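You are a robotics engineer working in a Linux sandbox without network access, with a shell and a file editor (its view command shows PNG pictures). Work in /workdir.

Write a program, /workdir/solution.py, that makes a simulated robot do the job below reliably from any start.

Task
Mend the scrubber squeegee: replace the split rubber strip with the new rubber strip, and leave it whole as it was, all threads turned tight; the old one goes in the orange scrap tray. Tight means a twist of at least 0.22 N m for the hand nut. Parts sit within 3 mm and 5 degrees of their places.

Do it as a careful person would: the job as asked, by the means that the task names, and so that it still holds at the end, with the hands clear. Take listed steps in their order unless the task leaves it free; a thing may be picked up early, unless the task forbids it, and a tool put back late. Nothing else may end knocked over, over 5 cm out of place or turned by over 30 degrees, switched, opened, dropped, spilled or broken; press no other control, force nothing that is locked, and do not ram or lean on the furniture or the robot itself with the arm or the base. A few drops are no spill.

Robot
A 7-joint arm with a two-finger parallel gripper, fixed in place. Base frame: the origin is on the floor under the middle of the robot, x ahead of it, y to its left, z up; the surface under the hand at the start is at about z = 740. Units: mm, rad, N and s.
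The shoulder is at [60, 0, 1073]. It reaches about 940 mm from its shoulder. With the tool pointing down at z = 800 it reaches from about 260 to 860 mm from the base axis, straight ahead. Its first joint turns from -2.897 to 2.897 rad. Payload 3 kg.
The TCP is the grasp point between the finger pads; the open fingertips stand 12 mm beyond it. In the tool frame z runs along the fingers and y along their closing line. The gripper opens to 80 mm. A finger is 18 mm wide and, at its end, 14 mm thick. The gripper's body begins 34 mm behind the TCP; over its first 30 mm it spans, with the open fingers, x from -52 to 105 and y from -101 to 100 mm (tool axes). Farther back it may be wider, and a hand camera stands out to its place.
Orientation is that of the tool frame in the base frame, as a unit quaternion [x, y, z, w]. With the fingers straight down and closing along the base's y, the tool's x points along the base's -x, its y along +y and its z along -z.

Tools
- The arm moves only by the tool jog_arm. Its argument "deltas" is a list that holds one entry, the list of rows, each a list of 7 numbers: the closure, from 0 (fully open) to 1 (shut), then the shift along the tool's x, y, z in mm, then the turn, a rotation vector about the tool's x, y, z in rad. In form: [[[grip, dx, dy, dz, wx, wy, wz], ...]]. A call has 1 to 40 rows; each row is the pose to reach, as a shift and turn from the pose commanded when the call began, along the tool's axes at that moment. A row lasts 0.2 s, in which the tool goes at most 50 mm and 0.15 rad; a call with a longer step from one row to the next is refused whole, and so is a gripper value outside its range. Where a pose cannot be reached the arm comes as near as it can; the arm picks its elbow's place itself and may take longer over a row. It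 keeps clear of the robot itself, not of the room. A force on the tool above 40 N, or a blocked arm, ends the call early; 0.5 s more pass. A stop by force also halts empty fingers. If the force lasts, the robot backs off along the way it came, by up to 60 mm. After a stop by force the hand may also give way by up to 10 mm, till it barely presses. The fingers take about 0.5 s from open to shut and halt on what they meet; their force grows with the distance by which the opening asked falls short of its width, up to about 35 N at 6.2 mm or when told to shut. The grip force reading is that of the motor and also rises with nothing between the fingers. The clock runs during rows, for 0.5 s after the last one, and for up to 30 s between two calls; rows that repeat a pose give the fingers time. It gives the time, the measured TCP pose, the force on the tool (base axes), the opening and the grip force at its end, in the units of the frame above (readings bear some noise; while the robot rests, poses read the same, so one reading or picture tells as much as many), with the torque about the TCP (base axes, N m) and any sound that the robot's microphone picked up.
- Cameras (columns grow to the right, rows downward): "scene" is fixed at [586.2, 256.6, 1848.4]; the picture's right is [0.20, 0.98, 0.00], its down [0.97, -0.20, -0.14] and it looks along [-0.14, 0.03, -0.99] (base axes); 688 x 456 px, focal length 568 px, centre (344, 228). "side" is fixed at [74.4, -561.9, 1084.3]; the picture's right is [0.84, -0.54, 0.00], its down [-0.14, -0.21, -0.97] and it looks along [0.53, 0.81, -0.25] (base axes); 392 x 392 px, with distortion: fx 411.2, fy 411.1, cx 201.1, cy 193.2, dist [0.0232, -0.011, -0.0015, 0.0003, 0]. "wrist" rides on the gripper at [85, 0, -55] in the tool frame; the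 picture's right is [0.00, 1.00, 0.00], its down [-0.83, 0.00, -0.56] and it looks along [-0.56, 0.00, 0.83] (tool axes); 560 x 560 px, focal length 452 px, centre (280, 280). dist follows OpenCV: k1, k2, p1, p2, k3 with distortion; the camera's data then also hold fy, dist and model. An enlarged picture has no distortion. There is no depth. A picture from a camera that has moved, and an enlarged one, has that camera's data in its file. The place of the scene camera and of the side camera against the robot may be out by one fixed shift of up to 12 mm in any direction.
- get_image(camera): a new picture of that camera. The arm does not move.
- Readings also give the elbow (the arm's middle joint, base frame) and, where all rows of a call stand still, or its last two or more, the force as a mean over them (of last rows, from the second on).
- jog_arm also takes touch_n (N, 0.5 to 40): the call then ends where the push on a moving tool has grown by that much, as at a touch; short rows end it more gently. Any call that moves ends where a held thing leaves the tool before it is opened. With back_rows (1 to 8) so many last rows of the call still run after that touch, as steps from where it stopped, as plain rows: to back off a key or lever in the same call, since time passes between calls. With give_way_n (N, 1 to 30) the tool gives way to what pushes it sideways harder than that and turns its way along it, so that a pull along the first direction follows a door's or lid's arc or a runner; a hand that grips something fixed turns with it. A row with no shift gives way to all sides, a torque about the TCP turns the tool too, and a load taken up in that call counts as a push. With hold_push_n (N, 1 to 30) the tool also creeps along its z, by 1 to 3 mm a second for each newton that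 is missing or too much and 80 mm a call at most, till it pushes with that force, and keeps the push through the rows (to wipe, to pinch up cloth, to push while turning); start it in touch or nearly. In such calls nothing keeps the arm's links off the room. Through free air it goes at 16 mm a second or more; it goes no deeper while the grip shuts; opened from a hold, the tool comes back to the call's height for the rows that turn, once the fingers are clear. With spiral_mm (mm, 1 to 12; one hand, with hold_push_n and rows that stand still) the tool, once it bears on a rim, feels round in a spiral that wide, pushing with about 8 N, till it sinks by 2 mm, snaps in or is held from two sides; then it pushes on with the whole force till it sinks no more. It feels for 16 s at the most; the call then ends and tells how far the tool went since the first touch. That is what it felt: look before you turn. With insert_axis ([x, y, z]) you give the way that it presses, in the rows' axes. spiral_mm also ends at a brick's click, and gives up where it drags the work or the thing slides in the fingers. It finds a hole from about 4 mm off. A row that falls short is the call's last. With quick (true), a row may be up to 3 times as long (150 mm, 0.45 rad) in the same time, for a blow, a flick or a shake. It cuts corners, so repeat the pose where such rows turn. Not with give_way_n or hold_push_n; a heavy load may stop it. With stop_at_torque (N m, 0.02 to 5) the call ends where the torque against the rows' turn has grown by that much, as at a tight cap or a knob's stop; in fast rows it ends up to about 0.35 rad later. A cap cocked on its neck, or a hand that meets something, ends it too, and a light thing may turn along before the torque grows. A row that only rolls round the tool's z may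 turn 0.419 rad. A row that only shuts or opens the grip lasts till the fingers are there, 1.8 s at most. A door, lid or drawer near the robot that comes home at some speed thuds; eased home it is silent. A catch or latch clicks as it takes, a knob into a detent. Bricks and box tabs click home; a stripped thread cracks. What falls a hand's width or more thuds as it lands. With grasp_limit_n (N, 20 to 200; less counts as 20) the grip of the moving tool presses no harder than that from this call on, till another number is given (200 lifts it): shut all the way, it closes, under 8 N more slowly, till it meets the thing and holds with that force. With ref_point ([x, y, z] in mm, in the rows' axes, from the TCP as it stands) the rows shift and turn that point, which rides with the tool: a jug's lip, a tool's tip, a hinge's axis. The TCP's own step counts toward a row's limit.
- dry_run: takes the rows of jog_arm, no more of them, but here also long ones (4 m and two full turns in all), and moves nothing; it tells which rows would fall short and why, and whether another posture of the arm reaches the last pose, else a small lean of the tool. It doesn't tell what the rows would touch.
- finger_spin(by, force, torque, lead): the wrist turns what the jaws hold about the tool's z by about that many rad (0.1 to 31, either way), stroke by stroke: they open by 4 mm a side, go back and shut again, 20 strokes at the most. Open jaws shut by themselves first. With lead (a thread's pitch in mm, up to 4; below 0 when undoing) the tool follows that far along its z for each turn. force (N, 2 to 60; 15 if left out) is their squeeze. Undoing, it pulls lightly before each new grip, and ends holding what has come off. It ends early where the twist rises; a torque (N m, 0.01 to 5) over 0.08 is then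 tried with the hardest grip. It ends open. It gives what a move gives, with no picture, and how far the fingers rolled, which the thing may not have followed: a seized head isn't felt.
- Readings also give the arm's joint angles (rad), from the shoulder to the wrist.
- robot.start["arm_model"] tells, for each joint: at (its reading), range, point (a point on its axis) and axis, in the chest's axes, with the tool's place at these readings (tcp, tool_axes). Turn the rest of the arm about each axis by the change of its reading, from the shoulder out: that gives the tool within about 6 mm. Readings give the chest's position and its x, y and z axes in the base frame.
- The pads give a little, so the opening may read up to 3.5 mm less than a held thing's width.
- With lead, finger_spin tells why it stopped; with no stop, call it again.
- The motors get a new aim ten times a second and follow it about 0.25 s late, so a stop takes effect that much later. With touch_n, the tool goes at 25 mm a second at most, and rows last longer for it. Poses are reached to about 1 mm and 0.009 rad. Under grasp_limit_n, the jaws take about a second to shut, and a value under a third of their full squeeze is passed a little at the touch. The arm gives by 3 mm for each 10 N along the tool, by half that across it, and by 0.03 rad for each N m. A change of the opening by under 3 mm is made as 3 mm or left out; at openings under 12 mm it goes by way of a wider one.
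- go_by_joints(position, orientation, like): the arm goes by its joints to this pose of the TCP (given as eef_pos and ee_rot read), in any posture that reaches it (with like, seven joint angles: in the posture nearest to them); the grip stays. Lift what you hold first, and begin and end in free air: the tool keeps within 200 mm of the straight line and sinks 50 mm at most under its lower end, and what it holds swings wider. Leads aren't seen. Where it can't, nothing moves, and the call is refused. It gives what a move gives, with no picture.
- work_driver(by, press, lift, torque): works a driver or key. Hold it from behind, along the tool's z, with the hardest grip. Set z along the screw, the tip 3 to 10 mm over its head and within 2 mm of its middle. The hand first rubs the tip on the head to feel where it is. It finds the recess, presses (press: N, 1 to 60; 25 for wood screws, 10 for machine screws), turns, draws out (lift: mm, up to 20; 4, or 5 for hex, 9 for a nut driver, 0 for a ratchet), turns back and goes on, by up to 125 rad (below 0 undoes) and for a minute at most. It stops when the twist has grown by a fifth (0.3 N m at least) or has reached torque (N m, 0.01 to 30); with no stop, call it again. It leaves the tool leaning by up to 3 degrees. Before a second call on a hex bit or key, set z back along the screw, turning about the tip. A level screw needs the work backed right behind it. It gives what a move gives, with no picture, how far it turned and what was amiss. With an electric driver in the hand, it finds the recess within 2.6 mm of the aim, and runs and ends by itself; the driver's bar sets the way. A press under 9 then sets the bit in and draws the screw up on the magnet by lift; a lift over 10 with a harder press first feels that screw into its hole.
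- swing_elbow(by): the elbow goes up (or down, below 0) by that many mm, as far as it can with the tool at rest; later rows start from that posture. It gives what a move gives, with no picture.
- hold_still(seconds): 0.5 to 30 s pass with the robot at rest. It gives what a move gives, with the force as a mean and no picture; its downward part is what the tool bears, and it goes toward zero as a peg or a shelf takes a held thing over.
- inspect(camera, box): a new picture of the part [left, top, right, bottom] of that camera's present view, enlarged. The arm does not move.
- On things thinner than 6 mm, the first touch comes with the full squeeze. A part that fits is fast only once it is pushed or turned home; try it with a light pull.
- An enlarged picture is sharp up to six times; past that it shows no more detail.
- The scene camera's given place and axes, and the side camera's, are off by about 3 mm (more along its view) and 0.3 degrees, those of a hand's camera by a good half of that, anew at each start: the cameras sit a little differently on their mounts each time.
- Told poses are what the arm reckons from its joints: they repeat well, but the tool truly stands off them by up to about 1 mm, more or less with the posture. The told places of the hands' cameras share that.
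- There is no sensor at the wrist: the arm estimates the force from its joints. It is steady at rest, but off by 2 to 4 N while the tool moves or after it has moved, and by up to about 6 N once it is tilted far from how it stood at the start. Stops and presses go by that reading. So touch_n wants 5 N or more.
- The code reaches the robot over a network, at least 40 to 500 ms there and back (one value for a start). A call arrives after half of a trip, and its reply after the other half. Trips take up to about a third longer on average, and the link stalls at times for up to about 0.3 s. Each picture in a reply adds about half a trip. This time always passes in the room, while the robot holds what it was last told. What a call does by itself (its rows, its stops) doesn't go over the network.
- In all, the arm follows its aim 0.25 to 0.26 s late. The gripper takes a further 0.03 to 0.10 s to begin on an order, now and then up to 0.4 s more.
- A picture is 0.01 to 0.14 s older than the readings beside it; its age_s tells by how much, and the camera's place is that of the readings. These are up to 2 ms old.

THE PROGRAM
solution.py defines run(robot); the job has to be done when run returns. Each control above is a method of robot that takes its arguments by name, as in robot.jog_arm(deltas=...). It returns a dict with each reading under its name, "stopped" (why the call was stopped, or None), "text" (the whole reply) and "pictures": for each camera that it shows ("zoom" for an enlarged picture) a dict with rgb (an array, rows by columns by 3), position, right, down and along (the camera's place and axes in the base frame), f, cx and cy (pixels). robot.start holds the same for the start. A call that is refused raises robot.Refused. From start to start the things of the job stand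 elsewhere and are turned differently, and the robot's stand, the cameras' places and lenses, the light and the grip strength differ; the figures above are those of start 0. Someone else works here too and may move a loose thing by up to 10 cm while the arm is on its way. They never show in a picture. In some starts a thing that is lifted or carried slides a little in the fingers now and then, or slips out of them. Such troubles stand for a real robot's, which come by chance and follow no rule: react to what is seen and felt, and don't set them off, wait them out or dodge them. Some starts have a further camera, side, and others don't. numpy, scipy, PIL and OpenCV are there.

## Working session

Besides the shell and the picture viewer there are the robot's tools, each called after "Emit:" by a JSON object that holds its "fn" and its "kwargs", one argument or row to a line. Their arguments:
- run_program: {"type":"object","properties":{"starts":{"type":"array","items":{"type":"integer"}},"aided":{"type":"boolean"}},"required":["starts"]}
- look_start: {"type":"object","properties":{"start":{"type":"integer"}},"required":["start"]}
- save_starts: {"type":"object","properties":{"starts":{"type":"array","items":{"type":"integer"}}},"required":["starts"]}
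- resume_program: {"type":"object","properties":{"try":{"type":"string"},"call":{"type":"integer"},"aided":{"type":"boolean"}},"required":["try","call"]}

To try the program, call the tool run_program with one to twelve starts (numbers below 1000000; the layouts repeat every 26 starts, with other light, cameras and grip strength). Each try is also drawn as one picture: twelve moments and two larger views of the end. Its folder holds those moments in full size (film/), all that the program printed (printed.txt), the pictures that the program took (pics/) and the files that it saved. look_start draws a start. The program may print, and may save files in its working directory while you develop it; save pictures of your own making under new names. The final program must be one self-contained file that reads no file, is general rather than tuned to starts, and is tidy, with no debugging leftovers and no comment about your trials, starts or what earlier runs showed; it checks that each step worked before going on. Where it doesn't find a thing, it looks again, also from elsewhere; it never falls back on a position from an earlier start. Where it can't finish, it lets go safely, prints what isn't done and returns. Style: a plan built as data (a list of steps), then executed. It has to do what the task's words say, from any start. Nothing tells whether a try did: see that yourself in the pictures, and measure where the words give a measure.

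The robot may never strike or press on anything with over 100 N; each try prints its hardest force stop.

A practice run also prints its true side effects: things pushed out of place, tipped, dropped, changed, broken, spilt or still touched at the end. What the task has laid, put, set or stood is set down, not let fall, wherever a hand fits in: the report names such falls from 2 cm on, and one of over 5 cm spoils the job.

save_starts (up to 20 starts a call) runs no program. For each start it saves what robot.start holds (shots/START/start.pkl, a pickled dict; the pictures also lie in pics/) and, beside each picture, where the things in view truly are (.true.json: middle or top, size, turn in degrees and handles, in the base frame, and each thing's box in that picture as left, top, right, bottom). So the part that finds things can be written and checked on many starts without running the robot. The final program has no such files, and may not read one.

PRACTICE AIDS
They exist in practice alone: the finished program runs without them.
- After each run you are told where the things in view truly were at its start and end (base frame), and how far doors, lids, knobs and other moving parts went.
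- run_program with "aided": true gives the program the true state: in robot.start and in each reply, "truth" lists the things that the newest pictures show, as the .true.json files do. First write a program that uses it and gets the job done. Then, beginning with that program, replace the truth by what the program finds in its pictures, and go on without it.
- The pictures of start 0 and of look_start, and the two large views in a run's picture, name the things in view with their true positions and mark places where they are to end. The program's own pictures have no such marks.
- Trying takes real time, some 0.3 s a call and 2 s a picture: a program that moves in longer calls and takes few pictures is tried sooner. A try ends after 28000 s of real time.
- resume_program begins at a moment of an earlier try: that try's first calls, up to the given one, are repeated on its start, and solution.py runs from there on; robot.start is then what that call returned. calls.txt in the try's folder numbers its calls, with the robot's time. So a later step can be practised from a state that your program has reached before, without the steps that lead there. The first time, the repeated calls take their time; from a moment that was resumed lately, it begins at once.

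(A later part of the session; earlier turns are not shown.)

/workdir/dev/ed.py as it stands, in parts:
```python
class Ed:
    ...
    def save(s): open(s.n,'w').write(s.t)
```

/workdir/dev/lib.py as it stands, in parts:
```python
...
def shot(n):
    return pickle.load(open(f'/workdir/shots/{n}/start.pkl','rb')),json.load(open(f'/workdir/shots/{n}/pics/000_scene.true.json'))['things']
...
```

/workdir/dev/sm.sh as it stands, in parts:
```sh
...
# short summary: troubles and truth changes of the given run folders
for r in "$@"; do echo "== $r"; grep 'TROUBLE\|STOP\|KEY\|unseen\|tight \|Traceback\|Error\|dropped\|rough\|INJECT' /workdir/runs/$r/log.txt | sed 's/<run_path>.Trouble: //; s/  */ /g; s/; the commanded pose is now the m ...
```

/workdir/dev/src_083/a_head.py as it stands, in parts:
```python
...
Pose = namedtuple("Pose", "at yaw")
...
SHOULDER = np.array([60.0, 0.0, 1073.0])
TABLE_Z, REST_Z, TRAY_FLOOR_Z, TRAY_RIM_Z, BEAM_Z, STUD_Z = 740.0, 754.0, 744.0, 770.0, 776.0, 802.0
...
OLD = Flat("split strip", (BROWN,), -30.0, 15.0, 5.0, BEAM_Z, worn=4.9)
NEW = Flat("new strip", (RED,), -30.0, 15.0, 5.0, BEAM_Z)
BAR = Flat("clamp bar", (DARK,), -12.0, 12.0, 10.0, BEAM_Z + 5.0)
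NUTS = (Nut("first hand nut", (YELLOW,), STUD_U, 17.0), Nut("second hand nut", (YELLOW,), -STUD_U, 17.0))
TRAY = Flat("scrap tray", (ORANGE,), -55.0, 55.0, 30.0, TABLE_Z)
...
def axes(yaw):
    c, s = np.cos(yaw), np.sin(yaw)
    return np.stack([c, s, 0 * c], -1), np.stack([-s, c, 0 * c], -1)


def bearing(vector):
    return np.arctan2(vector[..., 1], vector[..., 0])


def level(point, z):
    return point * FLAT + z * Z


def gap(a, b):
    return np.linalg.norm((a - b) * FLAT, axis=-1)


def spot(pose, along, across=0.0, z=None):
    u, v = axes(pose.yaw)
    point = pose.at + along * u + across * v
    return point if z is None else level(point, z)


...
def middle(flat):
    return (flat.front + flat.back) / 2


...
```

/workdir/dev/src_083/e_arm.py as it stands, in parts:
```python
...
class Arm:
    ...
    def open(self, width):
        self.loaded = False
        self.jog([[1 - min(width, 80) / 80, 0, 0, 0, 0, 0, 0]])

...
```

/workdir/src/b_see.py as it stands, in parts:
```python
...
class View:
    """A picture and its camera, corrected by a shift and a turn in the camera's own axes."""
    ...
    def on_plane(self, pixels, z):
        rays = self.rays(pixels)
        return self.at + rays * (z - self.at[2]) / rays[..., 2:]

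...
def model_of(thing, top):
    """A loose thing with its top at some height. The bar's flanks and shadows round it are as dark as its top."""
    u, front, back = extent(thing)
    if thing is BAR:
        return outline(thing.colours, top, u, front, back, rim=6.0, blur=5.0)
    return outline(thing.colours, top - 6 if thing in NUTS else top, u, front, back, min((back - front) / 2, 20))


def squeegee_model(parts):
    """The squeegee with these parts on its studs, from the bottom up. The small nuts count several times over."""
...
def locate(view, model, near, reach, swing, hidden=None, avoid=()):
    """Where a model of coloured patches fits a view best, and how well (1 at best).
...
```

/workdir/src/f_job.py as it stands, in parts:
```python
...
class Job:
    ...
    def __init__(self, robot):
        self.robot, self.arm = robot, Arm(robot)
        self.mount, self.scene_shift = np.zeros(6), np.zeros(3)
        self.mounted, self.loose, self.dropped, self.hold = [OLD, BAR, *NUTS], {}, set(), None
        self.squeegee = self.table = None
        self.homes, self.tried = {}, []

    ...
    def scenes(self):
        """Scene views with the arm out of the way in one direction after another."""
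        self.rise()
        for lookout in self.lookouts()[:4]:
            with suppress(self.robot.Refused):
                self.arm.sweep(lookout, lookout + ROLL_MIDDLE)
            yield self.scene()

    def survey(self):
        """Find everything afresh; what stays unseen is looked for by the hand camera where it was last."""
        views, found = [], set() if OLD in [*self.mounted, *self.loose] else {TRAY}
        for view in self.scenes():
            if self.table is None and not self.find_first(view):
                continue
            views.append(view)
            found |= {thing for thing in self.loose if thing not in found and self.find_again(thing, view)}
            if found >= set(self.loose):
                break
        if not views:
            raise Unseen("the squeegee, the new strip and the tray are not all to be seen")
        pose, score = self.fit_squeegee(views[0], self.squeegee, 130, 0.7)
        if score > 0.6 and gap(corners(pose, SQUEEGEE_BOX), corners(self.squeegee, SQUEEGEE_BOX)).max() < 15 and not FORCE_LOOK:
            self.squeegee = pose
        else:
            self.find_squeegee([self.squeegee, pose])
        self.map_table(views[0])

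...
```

```bash
cd /workdir; for s in 502 512 513 514 515 516; do echo == $s; grep -h "squeegee \[\|TROUBLE\|STOP" runs/085_start$s/log.txt | sed 's/\[[0-9]* \(p[0-9]*\)\]/\1/; s/squeegee//' | cut -c1-150 | awk '/survey/{printf "%s | ", $0; next} {print}' | sed 's/ 740\. *\]/]/g; s/  */ /g'; done
```

```text
== 502
p1 survey [ 357.88 -143.15] -137.85 0.69 [0. 0. 0.] | p2 hand [ 357.25 -155.86] -137.85 0.91 [9. 9. 0.]
p15 survey [ 358.65 -142.47] -137.51 0.70 [-10.02 -8.99 0. ] | p16 hand [ 353.63 -157.82] -137.51 0.90 [ 4.01 -0.98 0. ]
p17 survey [ 355.7 -144.73] -137.72 0.70 [-9. -9. 0.] | p18 hand [ 353.69 -157.38] -137.72 0.91 [ 1. -1. 0.]
p20 STOP stopped in row 1: the force on the tool passed its limit at 40 N (the readings are from after the stop); the commanded pose is now the measur
p20 TROUBLE <run_path>.Trouble: stopped in row 1: the force on the tool passed its limit at 40 N (the readings are from after the stop); the commanded
p21 survey [ 355.7 -144.73] -137.72 0.69 [-10. -8. 0.] | p22 hand [ 353.61 -158.79] -138.06 0.89 [1.01 0.99 0. ]
p30 survey [ 354.38 -144.67] -137.72 0.68 [-10.01 -9.99 0. ] | p31 hand [ 352.2 -158.72] -138.06 0.91 [ 1. -1. 0.]
p39 survey [ 353.67 -145.33] -137.37 0.65 [-10.04 -8.98 0. ] | p40 hand [ 350.79 -158.65] -137.72 0.91 [ 1.01 -0.99 0. ]
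p45 survey [ 354.78 -146.67] -137.69 0.90 [-10. -7. 0.] | p46 hand [ 352.1 -158.58] -137.69 0.95 [0. 0. 0.]
p53 survey [ 371.02 -131.24] -147.31 0.38 [-32.45 -7.25 0. ] | p54 hand [ 348.87 -162.56] -138.37 0.89 [5.01 0.99 0. ]
p64 STOP stopped in row 14: the force on the tool passed its limit at 40 N (the readings are from after the stop); the commanded pose is now the measu
p66 survey [ 354.2 -144.96] -137.87 0.91 [-10. -8. 0.] | p67 hand [ 352.15 -157.61] -137.87 0.97 [0. 0. 0.]
p78 survey [ 353.48 -145.04] -137.93 0.56 [-10. -8. 0.] | p79 hand [ 349.28 -158.27] -137.59 0.88 [ 1.98 -0.99 0. ]
p81 TROUBLE <run_path>.Unseen: the nut is not where it should be < carry_out screw_on_nut grip_nut find_nut see_nut match [0.13 1.62]
p82 survey [ 353.4 -144.99] -137.93 0.56 [-11.99 -7.02 0. ] | p83 hand [ 349.95 -159.02] -138.28 0.88 [0.01 1. 0. ]
p102 survey [ 352.08 -146.38] -138.62 0.61 [-10. -8.01 0. ] | p103 hand [ 349.16 -159.7] -138.96 0.89 [ 1.05 -0.01 0. ]
p112 STOP stopped in row 3: it sank and bears again, or is held from two sides; the commanded pose is now the measured one [426.3 -92.1 809.8] [ 0.9 0
p118 survey [ 352.3 -145.04] -138.62 0.64 [-11.99 -9. 0. ] | p119 hand [ 348.53 -158.93] -138.28 0.89 [-0.04 -1. 0. ]
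== 512
p1 survey [ 526.08 -233.33] -135.68 0.90 [0. 0. 0.] | p2 hand [ 519.09 -224.75] -136.02 0.89 [ -0.99 -11.02 0. ]
p15 survey [ 526.01 -233.37] -135.68 0.90 [ 1.01 11.01 0. ] | p16 hand [ 517.68 -224.74] -135.68 0.91 [ 1.01 -0.99 0. ]
p17 survey [ 526.67 -232.68] -135.91 0.90 [ 1. 11. 0.] | p18 hand [ 518.99 -224.79] -136.25 0.92 [ 1.02 -0.01 0. ]
p26 survey [ 527.3 -232.04] -135.56 0.89 [-0.99 10.99 0. ] | p27 hand [ 518.3 -224.07] -135.91 0.92 [ 0.01 -1. 0. ]
p35 survey [ 528.09 -231.31] -135.56 0.88 [-2. 12.01 0. ] | p36 hand [ 519.03 -223.39] -135.56 0.93 [-1. 0.02 0. ]
p41 survey [ 527.09 -230.37] -135.62 0.92 [-0. 10. 0.] | p42 hand [ 520.1 -223.22] -135.97 0.96 [0. 0. 0.]
p49 survey [ 528.36 -231.6] -135.59 0.95 [ 0. 12. 0.] | p50 hand [ 516.38 -227.94] -135.59 0.91 [6. 1. 0.]
p60 survey [ 526.57 -229.21] -135.42 0.92 [-0.01 9. 0. ] | p61 hand [ 519.59 -222.04] -135.77 0.97 [-0. -1. 0.]
p73 survey [ 527.87 -230.65] -135.58 0.87 [-0. 11. 0.] | p74 hand [ 518.76 -222.78] -135.58 0.93 [ 1. -1. 0.]
p87 survey [ 527.16 -231.35] -136.27 0.88 [ 0. 12. 0.] | p88 hand [ 518.06 -222.06] -136.04 0.92 [-0.01 -1. 0. ]
p102 survey [ 526.44 -229.28] -136.72 0.89 [-1.01 11.01 0. ] | p103 hand [ 518.21 -220.77] -136.50 0.93 [-1. -0.82 0. ]
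== 513
p1 survey [575.94 335.05] -95.57 0.84 [0. 0. 0.] | p2 hand [587.59 330.9] -95.57 0.94 [ 3. 12. 0.]
p15 survey [575.94 335.05] -95.23 0.85 [ -3. -11.99 0. ] | p16 hand [587.5 329.9] -95.23 0.92 [1. 0.01 0. ]
p17 survey [576.26 335.1] -95.37 0.85 [ -3. -12. 0.] | p18 hand [586.84 330.1] -95.03 0.92 [ 0.98 -0.99 0. ]
p26 survey [576.32 336.05] -95.03 0.83 [ -5. -11. 0.] | p27 hand [587.84 330.01] -95.37 0.93 [0.01 1. 0. ]
p35 survey [578.33 335.91] -95.72 0.80 [ -4.99 -10.02 0. ] | p36 hand [587.93 331.01] -95.37 0.93 [-1. 0. 0.]
p41 survey [576.15 336.22] -95.69 0.88 [ -3. -13. 0.] | p42 hand [588.7 330.95] -95.35 0.97 [1. 0.01 0. ]
p49 survey [578.18 335.78] -95.25 0.96 [ -3.01 -10.99 0. ] | p50 hand [590.25 325.56] -95.25 0.90 [5.99 2.01 0. ]
p61 survey [577.23 335.54] -95.49 0.90 [ -2. -13. 0.] | p62 hand [589.98 332.3] -95.49 0.98 [0. 0. 0.]
p73 survey [579.01 336.03] -95.42 0.84 [ -3. -11. 0.] | p74 hand [589.49 330.01] -95.42 0.91 [2. 0. 0.]
p90 survey [579.91 334.93] -95.77 0.86 [ -3.99 -10. 0. ] | p91 hand [589.49 330.01] -95.08 0.90 [0. 0. 0.]
p106 survey [579.15 335.51] -96.91 0.88 [ -4.56 -10.79 0. ] | p107 hand [589.49 330.01] -96.91 0.89 [0. 0. 0.]
== 514
p1 survey [ 525.45 -134.65] -142.90 0.86 [0. 0. 0.] | p2 hand [ 510.24 -131.11] -142.90 0.90 [ 10. -12. 0.]
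p15 survey [ 525.45 -134.65] -142.90 0.86 [-10. 12. 0.] | p16 hand [ 510.64 -133.31] -143.24 0.92 [1.01 1.99 0. ]
p17 survey [ 526.1 -136.7] -143.10 0.86 [-10. 12. 0.] | p18 hand [ 510.1 -133.71] -143.10 0.92 [1. 0. 0.]
p26 survey [ 524.7 -136.49] -143.45 0.86 [-10.01 10.99 0. ] | p27 hand [ 509.47 -132.93] -143.79 0.91 [ 0.04 -1. 0. ]
p35 survey [ 524.88 -135.3] -143.10 0.88 [-11.04 11.01 0. ] | p36 hand [ 508.87 -132.13] -143.10 0.91 [ 0.01 -1. 0. ]
p41 survey [ 524.06 -136.49] -143.23 0.94 [-9. 12. 0.] | p42 hand [ 509.66 -132.26] -143.23 0.96 [0. 0. 0.]
p50 survey [ 524.97 -134.5] -143.19 0.81 [-11. 11. 0.] | p51 hand [ 506.17 -136.08] -143.19 0.88 [5. 1. 0.]
p61 survey [ 523.71 -135.61] -143.02 0.92 [-8.99 11.02 0. ] | p62 hand [ 510.72 -131.54] -143.36 0.97 [-1. -0. 0.]
p73 survey [ 524.76 -134.11] -143.00 0.74 [-10.99 11.01 0. ] | p74 hand [ 510.18 -131.26] -143.00 0.92 [-1. 0.02 0. ]
p87 survey [ 523.15 -135.26] -144.03 0.77 [-7.95 11. 0. ] | p88 hand [ 508.73 -131.08] -144.03 0.92 [ 1.05 -1.02 0. ]
p102 survey [ 521.66 -135.29] -143.68 0.78 [-7.99 11. 0. ] | p103 hand [ 507.33 -130.87] -143.68 0.92 [ 1.01 -0.99 0. ]
== 515
p1 survey [502.16 244.29] -98.09 0.90 [0. 0. 0.] | p2 hand [500.87 242.43] -98.43 0.91 [ 2.02 -1.01 0. ]
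p15 survey [502.17 244.27] -98.09 0.90 [-2.01 1.01 0. ] | p16 hand [501.86 242.29] -98.09 0.93 [-0.01 1. 0. ]
p17 survey [503.97 245.26] -97.91 0.90 [-2.01 1.01 0. ] | p18 hand [501.55 242.59] -97.91 0.91 [ 0.98 -0.99 0. ]
p26 survey [505.08 246.16] -97.57 0.90 [-4.02 3. 0. ] | p27 hand [502.68 243.44] -97.91 0.93 [-1. 1. 0.]
p35 survey [505.21 247.13] -97.91 0.91 [-4. 2. 0.] | p36 hand [502.82 244.44] -97.91 0.93 [-1. 0. 0.]
p41 survey [504.49 246.28] -97.66 0.93 [-0.98 1.02 0. ] | p42 hand [503.21 244.45] -97.66 0.96 [1. 0.01 0. ]
p49 survey [505.51 246.88] -97.59 0.91 [-2.01 2.01 0. ] | p50 hand [503.54 240.08] -97.59 0.89 [4.99 1.01 0. ]
p62 survey [504.92 246.48] -97.69 0.92 [-1.01 1.02 0. ] | p63 hand [504.76 245.48] -98.37 0.97 [0.01 1. 0. ]
p76 survey [505.68 247.1] -97.62 0.83 [-2.01 2.01 0. ] | p77 hand [503.28 244.39] -97.62 0.91 [1. 0.01 0. ]
p90 survey [505.54 246.1] -97.28 0.84 [-1.99 2.01 0. ] | p91 hand [504.27 244.27] -97.28 0.91 [-0.01 1. 0. ]
p106 survey [505.49 246.11] -97.97 0.85 [-1.99 0.98 0. ] | p107 hand [504.26 244.19] -98.31 0.90 [ 0.07 -0. 0. ]
== 516
p1 survey [ 737.29 -222.56] -127.43 0.86 [0. 0. 0.] | p2 hand [ 736.4 -210.55] -127.43 0.89 [-9. -8. 0.]
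p15 survey [ 737.29 -222.56] -127.43 0.87 [9. 8. 0.] | p16 hand [ 739.19 -210.18] -127.77 0.91 [-1.99 1.99 0. ]
p17 survey [ 740.8 -221.25] -127.28 0.86 [9. 8.01 0. ] | p18 hand [ 738.55 -209.41] -127.63 0.91 [ 1. -1. 0.]
p24 STOP stopped in row 13: the held thing left the tool; the commanded pose is now the measured one [ 520.1 -177.7 840.3] [ 0.8 -0.6 0.1]
p24 TROUBLE <run_path>.Trouble: the part slipped out of the fingers < carry_out take_off_nut park _set_down set_down travel go jog match [ 1.06 10.75]
p25 survey [ 741.44 -220.46] -126.94 0.86 [6.99 9.04 0. ] | p26 hand [ 739.97 -209.24] -127.28 0.92 [-1.01 1.02 0. ]
p31 survey [ 741.49 -220.45] -126.94 0.86 [8. 8. 0.] | p32 hand [ 739.97 -209.24] -127.28 0.91 [0. 0. 0.]
p40 survey [ 742.1 -219.65] -127.28 0.83 [7. 8. 0.] | p41 hand [ 740.55 -208.45] -127.63 0.92 [-0.98 -0.02 0. ]
p46 survey [ 741.27 -219.51] -126.96 0.89 [9.01 7.01 0. ] | p47 hand [ 741.23 -208.09] -127.31 0.95 [0. 0. 0.]
p55 survey [ 741.84 -218.48] -127.29 0.95 [8.01 7. 0. ] | p56 hand [ 737.71 -214.02] -127.63 0.88 [7. 1. 0.]
p61 survey [ 741.86 -218.47] -127.29 0.95 [0.99 6.01 0. ] | p62 hand [ 736.91 -213.42] -127.29 0.87 [ 0.01 -1. 0. ]
p64 TROUBLE <run_path>.Unseen: the edges of the new strip are not where they should be < carry_out lay_on pick_handy pick_flat find_free find_flat see
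p65 survey [ 741.89 -218.44] -126.94 0.95 [0.98 7.01 0. ] | p66 hand [ 736.91 -213.42] -127.97 0.87 [0. 0. 0.]
p78 survey [ 740.23 -218.6] -127.38 0.91 [9.01 6.01 0. ] | p79 hand [ 740.38 -208.59] -127.72 0.97 [ 1. -0. 0.]
p91 survey [ 743.04 -219.5] -127.77 0.85 [8. 9. 0.] | p92 hand [ 740.22 -208.46] -127.77 0.90 [1. 0. 0.]
p106 survey [ 743.04 -219.5] -127.77 0.87 [7. 9. 0.] | p107 hand [ 740.83 -207.67] -127.77 0.90 [-1. -0. 0.]
p121 survey [ 742.68 -216.67] -128.45 0.87 [5.99 6.98 0. ] | p122 hand [ 741.2 -205.49] -128.80 0.90 [-1.95 -1.04 0. ]
```

```bash
cd /workdir; grep -n "" runs/085_start502/log.txt | sed -n '/p18\]/,/p21\]/p' | cut -c1-330; echo; grep "p79\]\|p80\]\|p81\]\|p82\]\|p83\]\|p84\]\|p85\]" runs/085_start502/log.txt | cut -c1-250; echo;  grep "p5[5-9]\]\|p6[0-9]\]" runs/085_start516/log.txt | cut -c1-250; grep -n "" runs/085_start502/calls.txt | sed -n 60,80p | cut -c1-200
```

```text
18:[43 p18]   hand squeegee [ 353.69 -157.38 740. ] -137.72 0.91 [ 1. -1. 0.]
19:[45 p19]   near first hand nut [ 280.71 -225.66 808. ] 0.00 0.89
20:[47 p20]   nut [ 281.43 -224.62 808. ] [ 281.52 -224.74 807.55]
21:[62 p20] STOP stopped in row 1: the force on the tool passed its limit at 40 N (the readings are from after the stop); the commanded pose is now the measured one [ 281. -225.2 809.3] [-0.4 0.9 0.2]
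22:[62 p20] TROUBLE <run_path>.Trouble: stopped in row 1: the force on the tool passed its limit at 40 N (the readings are from after the stop); the commanded pose is now the measured one < carry_out take_off_nut undo spin_and_see spin screw jog match [1.2 7.91]
23:[68 p21]   survey new strip [686.65 79.64 759. ] -224.65 0.90

[333 p79]   hand squeegee [ 349.28 -158.27 740. ] -137.59 0.88 [ 1.98 -0.99 0. ]
[335 p80]   near first hand nut [ 369.53 -322.93 757. ] 0.00 0.89
[337 p81] TROUBLE <run_path>.Unseen: the nut is not where it should be < carry_out screw_on_nut grip_nut find_nut see_nut match [0.13 1.62]
[341 p82]   unseen first hand nut [ 394.77 -298.99 757. ] -208.06 0.50
[341 p82]   survey first hand nut [ 439.47 -283.15 757. ] -208.06 0.86
[341 p82]   unseen second hand nut [564.91 45.93 757. ] -228.06 0.78
[341 p82]   survey second hand nut [564.91 45.93 757. ] -228.06 0.78
[341 p82]   survey squeegee [ 353.4 -144.99 740. ] -137.93 0.56 [-11.99 -7.02 0. ]
[344 p83]   hand squeegee [ 349.95 -159.02 740. ] -138.28 0.88 [0.01 1. 0. ]
[348 p85]   dropped nut [ 435.28 -296.19 746.68] [-0.24 1.44 8.46] 0.97 169.68

[245 p55]   survey new strip [925.45 20.03 759. ] -217.43 0.96
[245 p55]   survey first hand nut [ 520.82 -191.62 757. ] 112.49 0.91
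[245 p55]   survey second hand nut [646.37 -27.37 757. ] -217.28 0.90
[245 p55]   survey clamp bar [ 648.5 -142.82 750. ] -127.69 0.99
[245 p55]   survey squeegee [ 741.84 -218.48 740. ] -127.29 0.95 [8.01 7. 0. ]
[249 p56]   hand squeegee [ 737.71 -214.02 740. ] -127.63 0.88 [7. 1. 0.]
[252 p57]   near new strip [925.55 30.03 759. ] -217.77 0.99
[254 p58]   flat [925.51 30.47 758.74] [142.49 -0.03] [50 50 50 50]
[254 p58]   grip cost 210.00
[260 p59]   held new strip [-89.01 -7.53 14.72] [-0.13 9.88 0.04]
[260 p59]   park [736.54 59.62 755. ] 142.51 [-216. -168. 15.] 736.60
[264 p60]   held new strip [-88.64 -8.37 13.52] [-0.11 9.42 0.38]
[266 p60]   set down short 1.80
[273 p61]   survey first hand nut [ 520.82 -191.62 757. ] 112.49 0.91
[273 p61]   survey second hand nut [646.37 -27.37 757. ] -217.28 0.90
[273 p61]   survey clamp bar [ 648.5 -142.82 750. ] -127.69 0.99
[273 p61]   survey new strip [803.44 -11.25 745. ] 142.86 0.93
[273 p61]   survey squeegee [ 741.86 -218.47 740. ] -127.29 0.95 [0.99 6.01 0. ]
[277 p62]   hand squeegee [ 736.91 -213.42 740. ] -127.29 0.87 [ 0.01 -1. 0. ]
[280 p63]   near new strip [804.69 0.35 745. ] 142.86 0.98
[283 p64]   awry the edges of the new strip are not where they should be
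[283 p64] TROUBLE <run_path>.Unseen: the edges of the new strip are not where they should be < carry_out lay_on pick_handy pick_flat find_free find_flat see_edges match [0.53 6.17]
[287 p65]   survey first hand nut [ 520.82 -191.62 757. ] 112.49 0.91
[287 p65]   survey second hand nut [646.37 -27.37 757. ] -217.28 0.90
[287 p65]   survey clamp bar [ 648.5 -142.82 750. ] -127.69 0.99
[287 p65]   unseen new strip [834.76 4.83 745. ] 143.66 0.71
[287 p65]   survey new strip [870.29 -20.58 745. ] 144.23 0.94
[287 p65]   survey squeegee [ 741.89 -218.44 740. ] -126.94 0.95 [0.98 7.01 0. ]
[291 p66]   hand squeegee [ 736.91 -213.42 740. ] -127.97 0.87 [0. 0. 0.]
[294 p67]   near new strip [870.7 -9.77 745. ] 143.89 0.98
[297 p68]   flat [870.12 -10.56 744.52] [143.98 -0.16] [53 53 53 53]
[297 p68]   drag costs [-250. 166. 40. 22. 6. 10. 16. 530. 231. 18. 153.]
[297 p68]   grip cost 0.25
[303 p69]   held new strip [-39.3 -7.49 8.66] [-0.2 0.24 -0.06]
60:60 95.0 s jog_arm
61:61 97.7 s jog_arm
62:62 98.7 s jog_arm
63:63 99.6 s jog_arm
64:64 101.6 s jog_arm
65:65 103.2 s jog_arm
66:66 106.4 s go_by_joints
67:67 107.4 s go_by_joints
68:68 107.5 s get_image
69:69 109.9 s go_by_joints
70:70 111.7 s jog_arm
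71:71 111.7 s get_image
72:72 117.6 s jog_arm
73:73 117.7 s get_image
74:74 119.4 s jog_arm
75:75 119.5 s get_image
76:76 120.6 s jog_arm
77:77 122.0 s jog_arm
78:78 125.1 s jog_arm
79:79 126.6 s jog_arm
80:80 128.0 s jog_arm
```

```bash
cd /workdir; sed -i 's/ and not FORCE_LOOK:/:/' src/f_job.py; sed -i '/^FORCE_LOOK/d' dev/tail.py; ./build.sh; grep -c FORCE_LOOK solution.py
```

```text
1863 ../solution.py
0
```

Emit:
{"fn": "save_starts", "kwargs": {
  "starts": [2000,2001,2002,2003,2004,2005,2006,2007,2008,2009,2010,2011,2012,2013,2014,2015,2016,2017,2018,2019]
}}

```text
shots/2000: start.pkl, pics/000_scene.true.json, pics/000_wrist.true.json, pics/000_side.true.json
shots/2001: start.pkl, pics/000_scene.true.json, pics/000_wrist.true.json, pics/000_side.true.json
shots/2002: start.pkl, pics/000_scene.true.json, pics/000_wrist.true.json, pics/000_side.true.json
shots/2003: start.pkl, pics/000_scene.true.json, pics/000_wrist.true.json, pics/000_side.true.json
shots/2004: start.pkl, pics/000_scene.true.json, pics/000_wrist.true.json, pics/000_side.true.json
shots/2005: start.pkl, pics/000_scene.true.json, pics/000_wrist.true.json, pics/000_side.true.json
shots/2006: start.pkl, pics/000_scene.true.json, pics/000_wrist.true.json, pics/000_side.true.json
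shots/2007: start.pkl, pics/000_scene.true.json, pics/000_wrist.true.json, pics/000_side.true.json
shots/2008: start.pkl, pics/000_scene.true.json, pics/000_wrist.true.json, pics/000_side.true.json
shots/2009: start.pkl, pics/000_scene.true.json, pics/000_wrist.true.json, pics/000_side.true.json
shots/2010: start.pkl, pics/000_scene.true.json, pics/000_wrist.true.json, pics/000_side.true.json
shots/2011: start.pkl, pics/000_scene.true.json, pics/000_wrist.true.json, pics/000_side.true.json
shots/2012: start.pkl, pics/000_scene.true.json, pics/000_wrist.true.json, pics/000_side.true.json
shots/2013: start.pkl, pics/000_scene.true.json, pics/000_wrist.true.json, pics/000_side.true.json
shots/2014: start.pkl, pics/000_scene.true.json, pics/000_wrist.true.json, pics/000_side.true.json
shots/2015: start.pkl, pics/000_scene.true.json, pics/000_wrist.true.json, pics/000_side.true.json
shots/2016: start.pkl, pics/000_scene.true.json, pics/000_wrist.true.json, pics/000_side.true.json
shots/2017: start.pkl, pics/000_scene.true.json, pics/000_wrist.true.json, pics/000_side.true.json
shots/2018: start.pkl, pics/000_scene.true.json, pics/000_wrist.true.json, pics/000_side.true.json
shots/2019: start.pkl, pics/000_scene.true.json, pics/000_wrist.true.json, pics/000_side.true.json
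```

Emit:
{"fn": "save_starts", "kwargs": {
  "starts": [2020,2021,2022,2023,2024,2025,2026,2027,2028,2029,2030,2031,2032,2033,2034,2035,2036,2037,2038,2039]
}}

```text
shots/2020: start.pkl, pics/000_scene.true.json, pics/000_wrist.true.json, pics/000_side.true.json
shots/2021: start.pkl, pics/000_scene.true.json, pics/000_wrist.true.json, pics/000_side.true.json
shots/2022: start.pkl, pics/000_scene.true.json, pics/000_wrist.true.json, pics/000_side.true.json
shots/2023: start.pkl, pics/000_scene.true.json, pics/000_wrist.true.json, pics/000_side.true.json
shots/2024: start.pkl, pics/000_scene.true.json, pics/000_wrist.true.json, pics/000_side.true.json
shots/2025: start.pkl, pics/000_scene.true.json, pics/000_wrist.true.json, pics/000_side.true.json
shots/2026: start.pkl, pics/000_scene.true.json, pics/000_wrist.true.json, pics/000_side.true.json
shots/2027: start.pkl, pics/000_scene.true.json, pics/000_wrist.true.json, pics/000_side.true.json
shots/2028: start.pkl, pics/000_scene.true.json, pics/000_wrist.true.json, pics/000_side.true.json
shots/2029: start.pkl, pics/000_scene.true.json, pics/000_wrist.true.json, pics/000_side.true.json
shots/2030: start.pkl, pics/000_scene.true.json, pics/000_wrist.true.json, pics/000_side.true.json
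shots/2031: start.pkl, pics/000_scene.true.json, pics/000_wrist.true.json, pics/000_side.true.json
shots/2032: start.pkl, pics/000_scene.true.json, pics/000_wrist.true.json, pics/000_side.true.json
shots/2033: start.pkl, pics/000_scene.true.json, pics/000_wrist.true.json, pics/000_side.true.json
shots/2034: start.pkl, pics/000_scene.true.json, pics/000_wrist.true.json, pics/000_side.true.json
shots/2035: start.pkl, pics/000_scene.true.json, pics/000_wrist.true.json, pics/000_side.true.json
shots/2036: start.pkl, pics/000_scene.true.json, pics/000_wrist.true.json, pics/000_side.true.json
shots/2037: start.pkl, pics/000_scene.true.json, pics/000_wrist.true.json, pics/000_side.true.json
shots/2038: start.pkl, pics/000_scene.true.json, pics/000_wrist.true.json, pics/000_side.true.json
shots/2039: start.pkl, pics/000_scene.true.json, pics/000_wrist.true.json, pics/000_side.true.json
```

Emit:
{"fn": "save_starts", "kwargs": {
  "starts": [2040,2041,2042,2043,2044,2045,2046,2047,2048,2049,2050,2051,2052,2053,2054,2055,2056,2057,2058,2059]
}}

```text
shots/2040: start.pkl, pics/000_scene.true.json, pics/000_wrist.true.json, pics/000_side.true.json
shots/2041: start.pkl, pics/000_scene.true.json, pics/000_wrist.true.json, pics/000_side.true.json
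shots/2042: start.pkl, pics/000_scene.true.json, pics/000_wrist.true.json, pics/000_side.true.json
shots/2043: start.pkl, pics/000_scene.true.json, pics/000_wrist.true.json, pics/000_side.true.json
shots/2044: start.pkl, pics/000_scene.true.json, pics/000_wrist.true.json, pics/000_side.true.json
shots/2045: start.pkl, pics/000_scene.true.json, pics/000_wrist.true.json, pics/000_side.true.json
shots/2046: start.pkl, pics/000_scene.true.json, pics/000_wrist.true.json, pics/000_side.true.json
shots/2047: start.pkl, pics/000_scene.true.json, pics/000_wrist.true.json, pics/000_side.true.json
shots/2048: start.pkl, pics/000_scene.true.json, pics/000_wrist.true.json, pics/000_side.true.json
shots/2049: start.pkl, pics/000_scene.true.json, pics/000_wrist.true.json, pics/000_side.true.json
shots/2050: start.pkl, pics/000_scene.true.json, pics/000_wrist.true.json, pics/000_side.true.json
shots/2051: start.pkl, pics/000_scene.true.json, pics/000_wrist.true.json, pics/000_side.true.json
shots/2052: start.pkl, pics/000_scene.true.json, pics/000_wrist.true.json, pics/000_side.true.json
shots/2053: start.pkl, pics/000_scene.true.json, pics/000_wrist.true.json, pics/000_side.true.json
shots/2054: start.pkl, pics/000_scene.true.json, pics/000_wrist.true.json, pics/000_side.true.json
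shots/2055: start.pkl, pics/000_scene.true.json, pics/000_wrist.true.json, pics/000_side.true.json
shots/2056: start.pkl, pics/000_scene.true.json, pics/000_wrist.true.json, pics/000_side.true.json
shots/2057: start.pkl, pics/000_scene.true.json, pics/000_wrist.true.json, pics/000_side.true.json
shots/2058: start.pkl, pics/000_scene.true.json, pics/000_wrist.true.json, pics/000_side.true.json
shots/2059: start.pkl, pics/000_scene.true.json, pics/000_wrist.true.json, pics/000_side.true.json
```

Emit:
{"fn": "save_starts", "kwargs": {
  "starts": [2060,2061,2062,2063,2064,2065,2066,2067,2068,2069,2070,2071,2072,2073,2074,2075,2076,2077,2078,2079]
}}

```text
shots/2060: start.pkl, pics/000_scene.true.json, pics/000_wrist.true.json, pics/000_side.true.json
shots/2061: start.pkl, pics/000_scene.true.json, pics/000_wrist.true.json, pics/000_side.true.json
shots/2062: start.pkl, pics/000_scene.true.json, pics/000_wrist.true.json, pics/000_side.true.json
shots/2063: start.pkl, pics/000_scene.true.json, pics/000_wrist.true.json, pics/000_side.true.json
shots/2064: start.pkl, pics/000_scene.true.json, pics/000_wrist.true.json, pics/000_side.true.json
shots/2065: start.pkl, pics/000_scene.true.json, pics/000_wrist.true.json, pics/000_side.true.json
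shots/2066: start.pkl, pics/000_scene.true.json, pics/000_wrist.true.json, pics/000_side.true.json
shots/2067: start.pkl, pics/000_scene.true.json, pics/000_wrist.true.json, pics/000_side.true.json
shots/2068: start.pkl, pics/000_scene.true.json, pics/000_wrist.true.json, pics/000_side.true.json
shots/2069: start.pkl, pics/000_scene.true.json, pics/000_wrist.true.json, pics/000_side.true.json
shots/2070: start.pkl, pics/000_scene.true.json, pics/000_wrist.true.json, pics/000_side.true.json
shots/2071: start.pkl, pics/000_scene.true.json, pics/000_wrist.true.json, pics/000_side.true.json
shots/2072: start.pkl, pics/000_scene.true.json, pics/000_wrist.true.json, pics/000_side.true.json
shots/2073: start.pkl, pics/000_scene.true.json, pics/000_wrist.true.json, pics/000_side.true.json
shots/2074: start.pkl, pics/000_scene.true.json, pics/000_wrist.true.json, pics/000_side.true.json
shots/2075: start.pkl, pics/000_scene.true.json, pics/000_wrist.true.json, pics/000_side.true.json
shots/2076: start.pkl, pics/000_scene.true.json, pics/000_wrist.true.json, pics/000_side.true.json
shots/2077: start.pkl, pics/000_scene.true.json, pics/000_wrist.true.json, pics/000_side.true.json
shots/2078: start.pkl, pics/000_scene.true.json, pics/000_wrist.true.json, pics/000_side.true.json
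shots/2079: start.pkl, pics/000_scene.true.json, pics/000_wrist.true.json, pics/000_side.true.json
```

Emit:
{"fn": "save_starts", "kwargs": {
  "starts": [2080,2081,2082,2083,2084,2085,2086,2087,2088,2089,2090,2091,2092,2093,2094,2095,2096,2097,2098,2099]
}}

```text
shots/2080: start.pkl, pics/000_scene.true.json, pics/000_wrist.true.json, pics/000_side.true.json
shots/2081: start.pkl, pics/000_scene.true.json, pics/000_wrist.true.json, pics/000_side.true.json
shots/2082: start.pkl, pics/000_scene.true.json, pics/000_wrist.true.json, pics/000_side.true.json
shots/2083: start.pkl, pics/000_scene.true.json, pics/000_wrist.true.json, pics/000_side.true.json
shots/2084: start.pkl, pics/000_scene.true.json, pics/000_wrist.true.json, pics/000_side.true.json
shots/2085: start.pkl, pics/000_scene.true.json, pics/000_wrist.true.json, pics/000_side.true.json
shots/2086: start.pkl, pics/000_scene.true.json, pics/000_wrist.true.json, pics/000_side.true.json
shots/2087: start.pkl, pics/000_scene.true.json, pics/000_wrist.true.json, pics/000_side.true.json
shots/2088: start.pkl, pics/000_scene.true.json, pics/000_wrist.true.json, pics/000_side.true.json
shots/2089: start.pkl, pics/000_scene.true.json, pics/000_wrist.true.json, pics/000_side.true.json
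shots/2090: start.pkl, pics/000_scene.true.json, pics/000_wrist.true.json, pics/000_side.true.json
shots/2091: start.pkl, pics/000_scene.true.json, pics/000_wrist.true.json, pics/000_side.true.json
shots/2092: start.pkl, pics/000_scene.true.json, pics/000_wrist.true.json, pics/000_side.true.json
shots/2093: start.pkl, pics/000_scene.true.json, pics/000_wrist.true.json, pics/000_side.true.json
shots/2094: start.pkl, pics/000_scene.true.json, pics/000_wrist.true.json, pics/000_side.true.json
shots/2095: start.pkl, pics/000_scene.true.json, pics/000_wrist.true.json, pics/000_side.true.json
shots/2096: start.pkl, pics/000_scene.true.json, pics/000_wrist.true.json, pics/000_side.true.json
shots/2097: start.pkl, pics/000_scene.true.json, pics/000_wrist.true.json, pics/000_side.true.json
shots/2098: start.pkl, pics/000_scene.true.json, pics/000_wrist.true.json, pics/000_side.true.json
shots/2099: start.pkl, pics/000_scene.true.json, pics/000_wrist.true.json, pics/000_side.true.json
```

Emit:
{"fn": "save_starts", "kwargs": {
  "starts": [2100,2101,2102,2103,2104,2105,2106,2107,2108,2109,2110,2111,2112,2113,2114,2115,2116,2117,2118,2119]
}}

```text
shots/2100: start.pkl, pics/000_scene.true.json, pics/000_wrist.true.json, pics/000_side.true.json
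shots/2101: start.pkl, pics/000_scene.true.json, pics/000_wrist.true.json, pics/000_side.true.json
shots/2102: start.pkl, pics/000_scene.true.json, pics/000_wrist.true.json, pics/000_side.true.json
shots/2103: start.pkl, pics/000_scene.true.json, pics/000_wrist.true.json, pics/000_side.true.json
shots/2104: start.pkl, pics/000_scene.true.json, pics/000_wrist.true.json, pics/000_side.true.json
shots/2105: start.pkl, pics/000_scene.true.json, pics/000_wrist.true.json, pics/000_side.true.json
shots/2106: start.pkl, pics/000_scene.true.json, pics/000_wrist.true.json, pics/000_side.true.json
shots/2107: start.pkl, pics/000_scene.true.json, pics/000_wrist.true.json, pics/000_side.true.json
shots/2108: start.pkl, pics/000_scene.true.json, pics/000_wrist.true.json, pics/000_side.true.json
shots/2109: start.pkl, pics/000_scene.true.json, pics/000_wrist.true.json, pics/000_side.true.json
shots/2110: start.pkl, pics/000_scene.true.json, pics/000_wrist.true.json, pics/000_side.true.json
shots/2111: start.pkl, pics/000_scene.true.json, pics/000_wrist.true.json, pics/000_side.true.json
shots/2112: start.pkl, pics/000_scene.true.json, pics/000_wrist.true.json, pics/000_side.true.json
shots/2113: start.pkl, pics/000_scene.true.json, pics/000_wrist.true.json, pics/000_side.true.json
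shots/2114: start.pkl, pics/000_scene.true.json, pics/000_wrist.true.json, pics/000_side.true.json
shots/2115: start.pkl, pics/000_scene.true.json, pics/000_wrist.true.json, pics/000_side.true.json
shots/2116: start.pkl, pics/000_scene.true.json, pics/000_wrist.true.json, pics/000_side.true.json
shots/2117: start.pkl, pics/000_scene.true.json, pics/000_wrist.true.json, pics/000_side.true.json
shots/2118: start.pkl, pics/000_scene.true.json, pics/000_wrist.true.json, pics/000_side.true.json
shots/2119: start.pkl, pics/000_scene.true.json, pics/000_wrist.true.json, pics/000_side.true.json
```

Emit:
{"fn": "save_starts", "kwargs": {
  "starts": [2120,2121,2122,2123,2124,2125,2126,2127,2128,2129,2130,2131,2132,2133,2134,2135,2136,2137,2138,2139]
}}

```text
shots/2120: start.pkl, pics/000_scene.true.json, pics/000_wrist.true.json, pics/000_side.true.json
shots/2121: start.pkl, pics/000_scene.true.json, pics/000_wrist.true.json, pics/000_side.true.json
shots/2122: start.pkl, pics/000_scene.true.json, pics/000_wrist.true.json, pics/000_side.true.json
shots/2123: start.pkl, pics/000_scene.true.json, pics/000_wrist.true.json, pics/000_side.true.json
shots/2124: start.pkl, pics/000_scene.true.json, pics/000_wrist.true.json, pics/000_side.true.json
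shots/2125: start.pkl, pics/000_scene.true.json, pics/000_wrist.true.json, pics/000_side.true.json
shots/2126: start.pkl, pics/000_scene.true.json, pics/000_wrist.true.json, pics/000_side.true.json
shots/2127: start.pkl, pics/000_scene.true.json, pics/000_wrist.true.json, pics/000_side.true.json
shots/2128: start.pkl, pics/000_scene.true.json, pics/000_wrist.true.json, pics/000_side.true.json
shots/2129: start.pkl, pics/000_scene.true.json, pics/000_wrist.true.json, pics/000_side.true.json
shots/2130: start.pkl, pics/000_scene.true.json, pics/000_wrist.true.json, pics/000_side.true.json
shots/2131: start.pkl, pics/000_scene.true.json, pics/000_wrist.true.json, pics/000_side.true.json
shots/2132: start.pkl, pics/000_scene.true.json, pics/000_wrist.true.json, pics/000_side.true.json
shots/2133: start.pkl, pics/000_scene.true.json, pics/000_wrist.true.json, pics/000_side.true.json
shots/2134: start.pkl, pics/000_scene.true.json, pics/000_wrist.true.json, pics/000_side.true.json
shots/2135: start.pkl, pics/000_scene.true.json, pics/000_wrist.true.json, pics/000_side.true.json
shots/2136: start.pkl, pics/000_scene.true.json, pics/000_wrist.true.json, pics/000_side.true.json
shots/2137: start.pkl, pics/000_scene.true.json, pics/000_wrist.true.json, pics/000_side.true.json
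shots/2138: start.pkl, pics/000_scene.true.json, pics/000_wrist.true.json, pics/000_side.true.json
shots/2139: start.pkl, pics/000_scene.true.json, pics/000_wrist.true.json, pics/000_side.true.json
```

Emit:
{"fn": "save_starts", "kwargs": {
  "starts": [2140,2141,2142,2143,2144,2145,2146,2147,2148,2149,2150,2151,2152,2153,2154,2155,2156,2157,2158,2159]
}}

```text
shots/2140: start.pkl, pics/000_scene.true.json, pics/000_wrist.true.json, pics/000_side.true.json
shots/2141: start.pkl, pics/000_scene.true.json, pics/000_wrist.true.json, pics/000_side.true.json
shots/2142: start.pkl, pics/000_scene.true.json, pics/000_wrist.true.json, pics/000_side.true.json
shots/2143: start.pkl, pics/000_scene.true.json, pics/000_wrist.true.json, pics/000_side.true.json
shots/2144: start.pkl, pics/000_scene.true.json, pics/000_wrist.true.json, pics/000_side.true.json
shots/2145: start.pkl, pics/000_scene.true.json, pics/000_wrist.true.json, pics/000_side.true.json
shots/2146: start.pkl, pics/000_scene.true.json, pics/000_wrist.true.json, pics/000_side.true.json
shots/2147: start.pkl, pics/000_scene.true.json, pics/000_wrist.true.json, pics/000_side.true.json
shots/2148: start.pkl, pics/000_scene.true.json, pics/000_wrist.true.json, pics/000_side.true.json
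shots/2149: start.pkl, pics/000_scene.true.json, pics/000_wrist.true.json, pics/000_side.true.json
shots/2150: start.pkl, pics/000_scene.true.json, pics/000_wrist.true.json, pics/000_side.true.json
shots/2151: start.pkl, pics/000_scene.true.json, pics/000_wrist.true.json, pics/000_side.true.json
shots/2152: start.pkl, pics/000_scene.true.json, pics/000_wrist.true.json, pics/000_side.true.json
shots/2153: start.pkl, pics/000_scene.true.json, pics/000_wrist.true.json, pics/000_side.true.json
shots/2154: start.pkl, pics/000_scene.true.json, pics/000_wrist.true.json, pics/000_side.true.json
shots/2155: start.pkl, pics/000_scene.true.json, pics/000_wrist.true.json, pics/000_side.true.json
shots/2156: start.pkl, pics/000_scene.true.json, pics/000_wrist.true.json, pics/000_side.true.json
shots/2157: start.pkl, pics/000_scene.true.json, pics/000_wrist.true.json, pics/000_side.true.json
shots/2158: start.pkl, pics/000_scene.true.json, pics/000_wrist.true.json, pics/000_side.true.json
shots/2159: start.pkl, pics/000_scene.true.json, pics/000_wrist.true.json, pics/000_side.true.json
```

Emit:
{"fn": "save_starts", "kwargs": {
  "starts": [2160,2161,2162,2163,2164,2165,2166,2167,2168,2169,2170,2171,2172,2173,2174,2175,2176,2177,2178,2179]
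}}

```text
shots/2160: start.pkl, pics/000_scene.true.json, pics/000_wrist.true.json, pics/000_side.true.json
shots/2161: start.pkl, pics/000_scene.true.json, pics/000_wrist.true.json, pics/000_side.true.json
shots/2162: start.pkl, pics/000_scene.true.json, pics/000_wrist.true.json, pics/000_side.true.json
shots/2163: start.pkl, pics/000_scene.true.json, pics/000_wrist.true.json, pics/000_side.true.json
shots/2164: start.pkl, pics/000_scene.true.json, pics/000_wrist.true.json, pics/000_side.true.json
shots/2165: start.pkl, pics/000_scene.true.json, pics/000_wrist.true.json, pics/000_side.true.json
shots/2166: start.pkl, pics/000_scene.true.json, pics/000_wrist.true.json, pics/000_side.true.json
shots/2167: start.pkl, pics/000_scene.true.json, pics/000_wrist.true.json, pics/000_side.true.json
shots/2168: start.pkl, pics/000_scene.true.json, pics/000_wrist.true.json, pics/000_side.true.json
shots/2169: start.pkl, pics/000_scene.true.json, pics/000_wrist.true.json, pics/000_side.true.json
shots/2170: start.pkl, pics/000_scene.true.json, pics/000_wrist.true.json, pics/000_side.true.json
shots/2171: start.pkl, pics/000_scene.true.json, pics/000_wrist.true.json, pics/000_side.true.json
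shots/2172: start.pkl, pics/000_scene.true.json, pics/000_wrist.true.json, pics/000_side.true.json
shots/2173: start.pkl, pics/000_scene.true.json, pics/000_wrist.true.json, pics/000_side.true.json
shots/2174: start.pkl, pics/000_scene.true.json, pics/000_wrist.true.json, pics/000_side.true.json
shots/2175: start.pkl, pics/000_scene.true.json, pics/000_wrist.true.json, pics/000_side.true.json
shots/2176: start.pkl, pics/000_scene.true.json, pics/000_wrist.true.json, pics/000_side.true.json
shots/2177: start.pkl, pics/000_scene.true.json, pics/000_wrist.true.json, pics/000_side.true.json
shots/2178: start.pkl, pics/000_scene.true.json, pics/000_wrist.true.json, pics/000_side.true.json
shots/2179: start.pkl, pics/000_scene.true.json, pics/000_wrist.true.json, pics/000_side.true.json
```

Emit:
{"fn": "save_starts", "kwargs": {
  "starts": [2180,2181,2182,2183,2184,2185,2186,2187,2188,2189,2190,2191,2192,2193,2194,2195,2196,2197,2198,2199]
}}

```text
shots/2180: start.pkl, pics/000_scene.true.json, pics/000_wrist.true.json, pics/000_side.true.json
shots/2181: start.pkl, pics/000_scene.true.json, pics/000_wrist.true.json, pics/000_side.true.json
shots/2182: start.pkl, pics/000_scene.true.json, pics/000_wrist.true.json, pics/000_side.true.json
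shots/2183: start.pkl, pics/000_scene.true.json, pics/000_wrist.true.json, pics/000_side.true.json
shots/2184: start.pkl, pics/000_scene.true.json, pics/000_wrist.true.json, pics/000_side.true.json
shots/2185: start.pkl, pics/000_scene.true.json, pics/000_wrist.true.json, pics/000_side.true.json
shots/2186: start.pkl, pics/000_scene.true.json, pics/000_wrist.true.json, pics/000_side.true.json
shots/2187: start.pkl, pics/000_scene.true.json, pics/000_wrist.true.json, pics/000_side.true.json
shots/2188: start.pkl, pics/000_scene.true.json, pics/000_wrist.true.json, pics/000_side.true.json
shots/2189: start.pkl, pics/000_scene.true.json, pics/000_wrist.true.json, pics/000_side.true.json
shots/2190: start.pkl, pics/000_scene.true.json, pics/000_wrist.true.json, pics/000_side.true.json
shots/2191: start.pkl, pics/000_scene.true.json, pics/000_wrist.true.json, pics/000_side.true.json
shots/2192: start.pkl, pics/000_scene.true.json, pics/000_wrist.true.json, pics/000_side.true.json
shots/2193: start.pkl, pics/000_scene.true.json, pics/000_wrist.true.json, pics/000_side.true.json
shots/2194: start.pkl, pics/000_scene.true.json, pics/000_wrist.true.json, pics/000_side.true.json
shots/2195: start.pkl, pics/000_scene.true.json, pics/000_wrist.true.json, pics/000_side.true.json
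shots/2196: start.pkl, pics/000_scene.true.json, pics/000_wrist.true.json, pics/000_side.true.json
shots/2197: start.pkl, pics/000_scene.true.json, pics/000_wrist.true.json, pics/000_side.true.json
shots/2198: start.pkl, pics/000_scene.true.json, pics/000_wrist.true.json, pics/000_side.true.json
shots/2199: start.pkl, pics/000_scene.true.json, pics/000_wrist.true.json, pics/000_side.true.json
```

```bash
cd /workdir; cat > /tmp/t3.py <<'E'
exec(open('/workdir/dev/scenes.py').read())
from multiprocessing import Pool
cv2.setNumThreads(1)
def one(n):
    st,th=shot(n); V=View(st['pictures']['scene']); T={t['name']:t for t in th}
    at=lambda t: np.array(t.get('centre',t.get('middle',t.get('top'))))
    work=Pose(V.on_plane(V.centre,TABLE_Z),0.0)
    sq,s=locate(V,squeegee_model([OLD,BAR,*NUTS]),work,400,np.pi)
    b=T.get('clamp bar'); err=gap(sq.at,at(b)) if b else -1
    out=[]
    for thing,top,nm in ((NEW,REST_Z+5,'new rubber strip'),(TRAY,TRAY_RIM_Z,'orange scrap tray')):
        p,fit=locate(V,model_of(thing,top),Pose(level(sq.at,top),sq.yaw-np.pi/2),650,np.pi/2)
        out+=[fit,gap(spot(p,0,middle(thing)),at(T[nm])) if nm in T else -1]
    d=V.at-sq.at; u,v=axes(sq.yaw); h=V.at[2]-785
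    W=st['pictures']['wrist']['rgb'].astype(float)
    return n,d@u/h,d@v/h,np.linalg.norm(V.at-level(sq.at,785))/V.f,s,err,*out,np.median(V.rgb.mean(-1)),np.median(W.mean(-1)),gap(sq.at,SHOULDER),np.degrees(bearing(sq.at-SHOULDER)),np.degrees(bearing(np.array(st['eef_pos'])-SHOULDER))
with Pool(2) as P: R=np.array(P.map(one,range(2000,2200)))
np.save('/tmp/R.npy',R)
names='n su sv mm/px sq err new err tray err bright wbright r az az0'.split()
for k in range(1,15):
    o=np.argsort(R[:,k]); print(names[k].ljust(8),' '.join('%d:%.2f'%(R[i,0],R[i,k]) for i in o[:4]),' ... ',' '.join('%d:%.2f'%(R[i,0],R[i,k]) for i in o[-4:]))
E
time python /tmp/t3.py
```

```text
su       2139:-0.30 2179:-0.29 2031:-0.29 2183:-0.29  ...  2054:0.31 2064:0.31 2104:0.32 2041:0.35
sv       2047:-0.42 2180:-0.41 2102:-0.41 2151:-0.41  ...  2170:0.24 2111:0.26 2183:0.28 2033:0.29
mm/px    2082:1.64 2134:1.64 2185:1.65 2173:1.65  ...  2100:2.73 2166:2.74 2058:2.76 2022:2.79
sq       2062:0.59 2192:0.60 2125:0.63 2189:0.65  ...  2126:0.93 2199:0.93 2140:0.93 2119:0.94
err      2060:0.60 2144:0.97 2014:1.18 2062:1.36  ...  2180:14.73 2054:15.49 2196:16.25 2016:17.60
new      2042:0.42 2162:0.57 2186:0.62 2066:0.63  ...  2173:0.97 2026:0.97 2169:0.97 2037:0.97
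err      2041:0.43 2062:0.45 2060:0.81 2177:0.85  ...  2185:98.86 2133:105.73 2186:110.28 2162:133.86
tray     2021:0.12 2127:0.12 2115:0.12 2195:0.12  ...  2145:0.97 2051:0.97 2060:0.97 2188:0.97
err      2001:0.22 2184:0.31 2142:0.34 2141:0.89  ...  2040:925.42 2069:953.30 2117:971.14 2000:1001.31
bright   2154:72.33 2014:78.00 2045:78.33 2019:80.00  ...  2175:130.33 2004:131.33 2161:132.33 2152:139.67
wbright  2135:66.67 2164:68.33 2192:72.00 2170:72.00  ...  2064:128.00 2111:128.33 2081:140.00 2194:140.00
r        2010:330.04 2088:331.49 2062:333.86 2114:334.09  ...  2154:714.08 2031:717.16 2076:717.86 2180:725.81
az       2029:-36.15 2003:-36.04 2055:-35.97 2107:-35.93  ...  2085:79.75 2111:80.45 2137:81.04 2189:81.11
az0      2159:-77.35 2036:-75.64 2140:-68.21 2055:-67.53  ...  2012:112.47 2121:112.52 2090:115.19 2142:115.25
real	3m15.010s
user	6m10.902s
sys	0m6.181s
```

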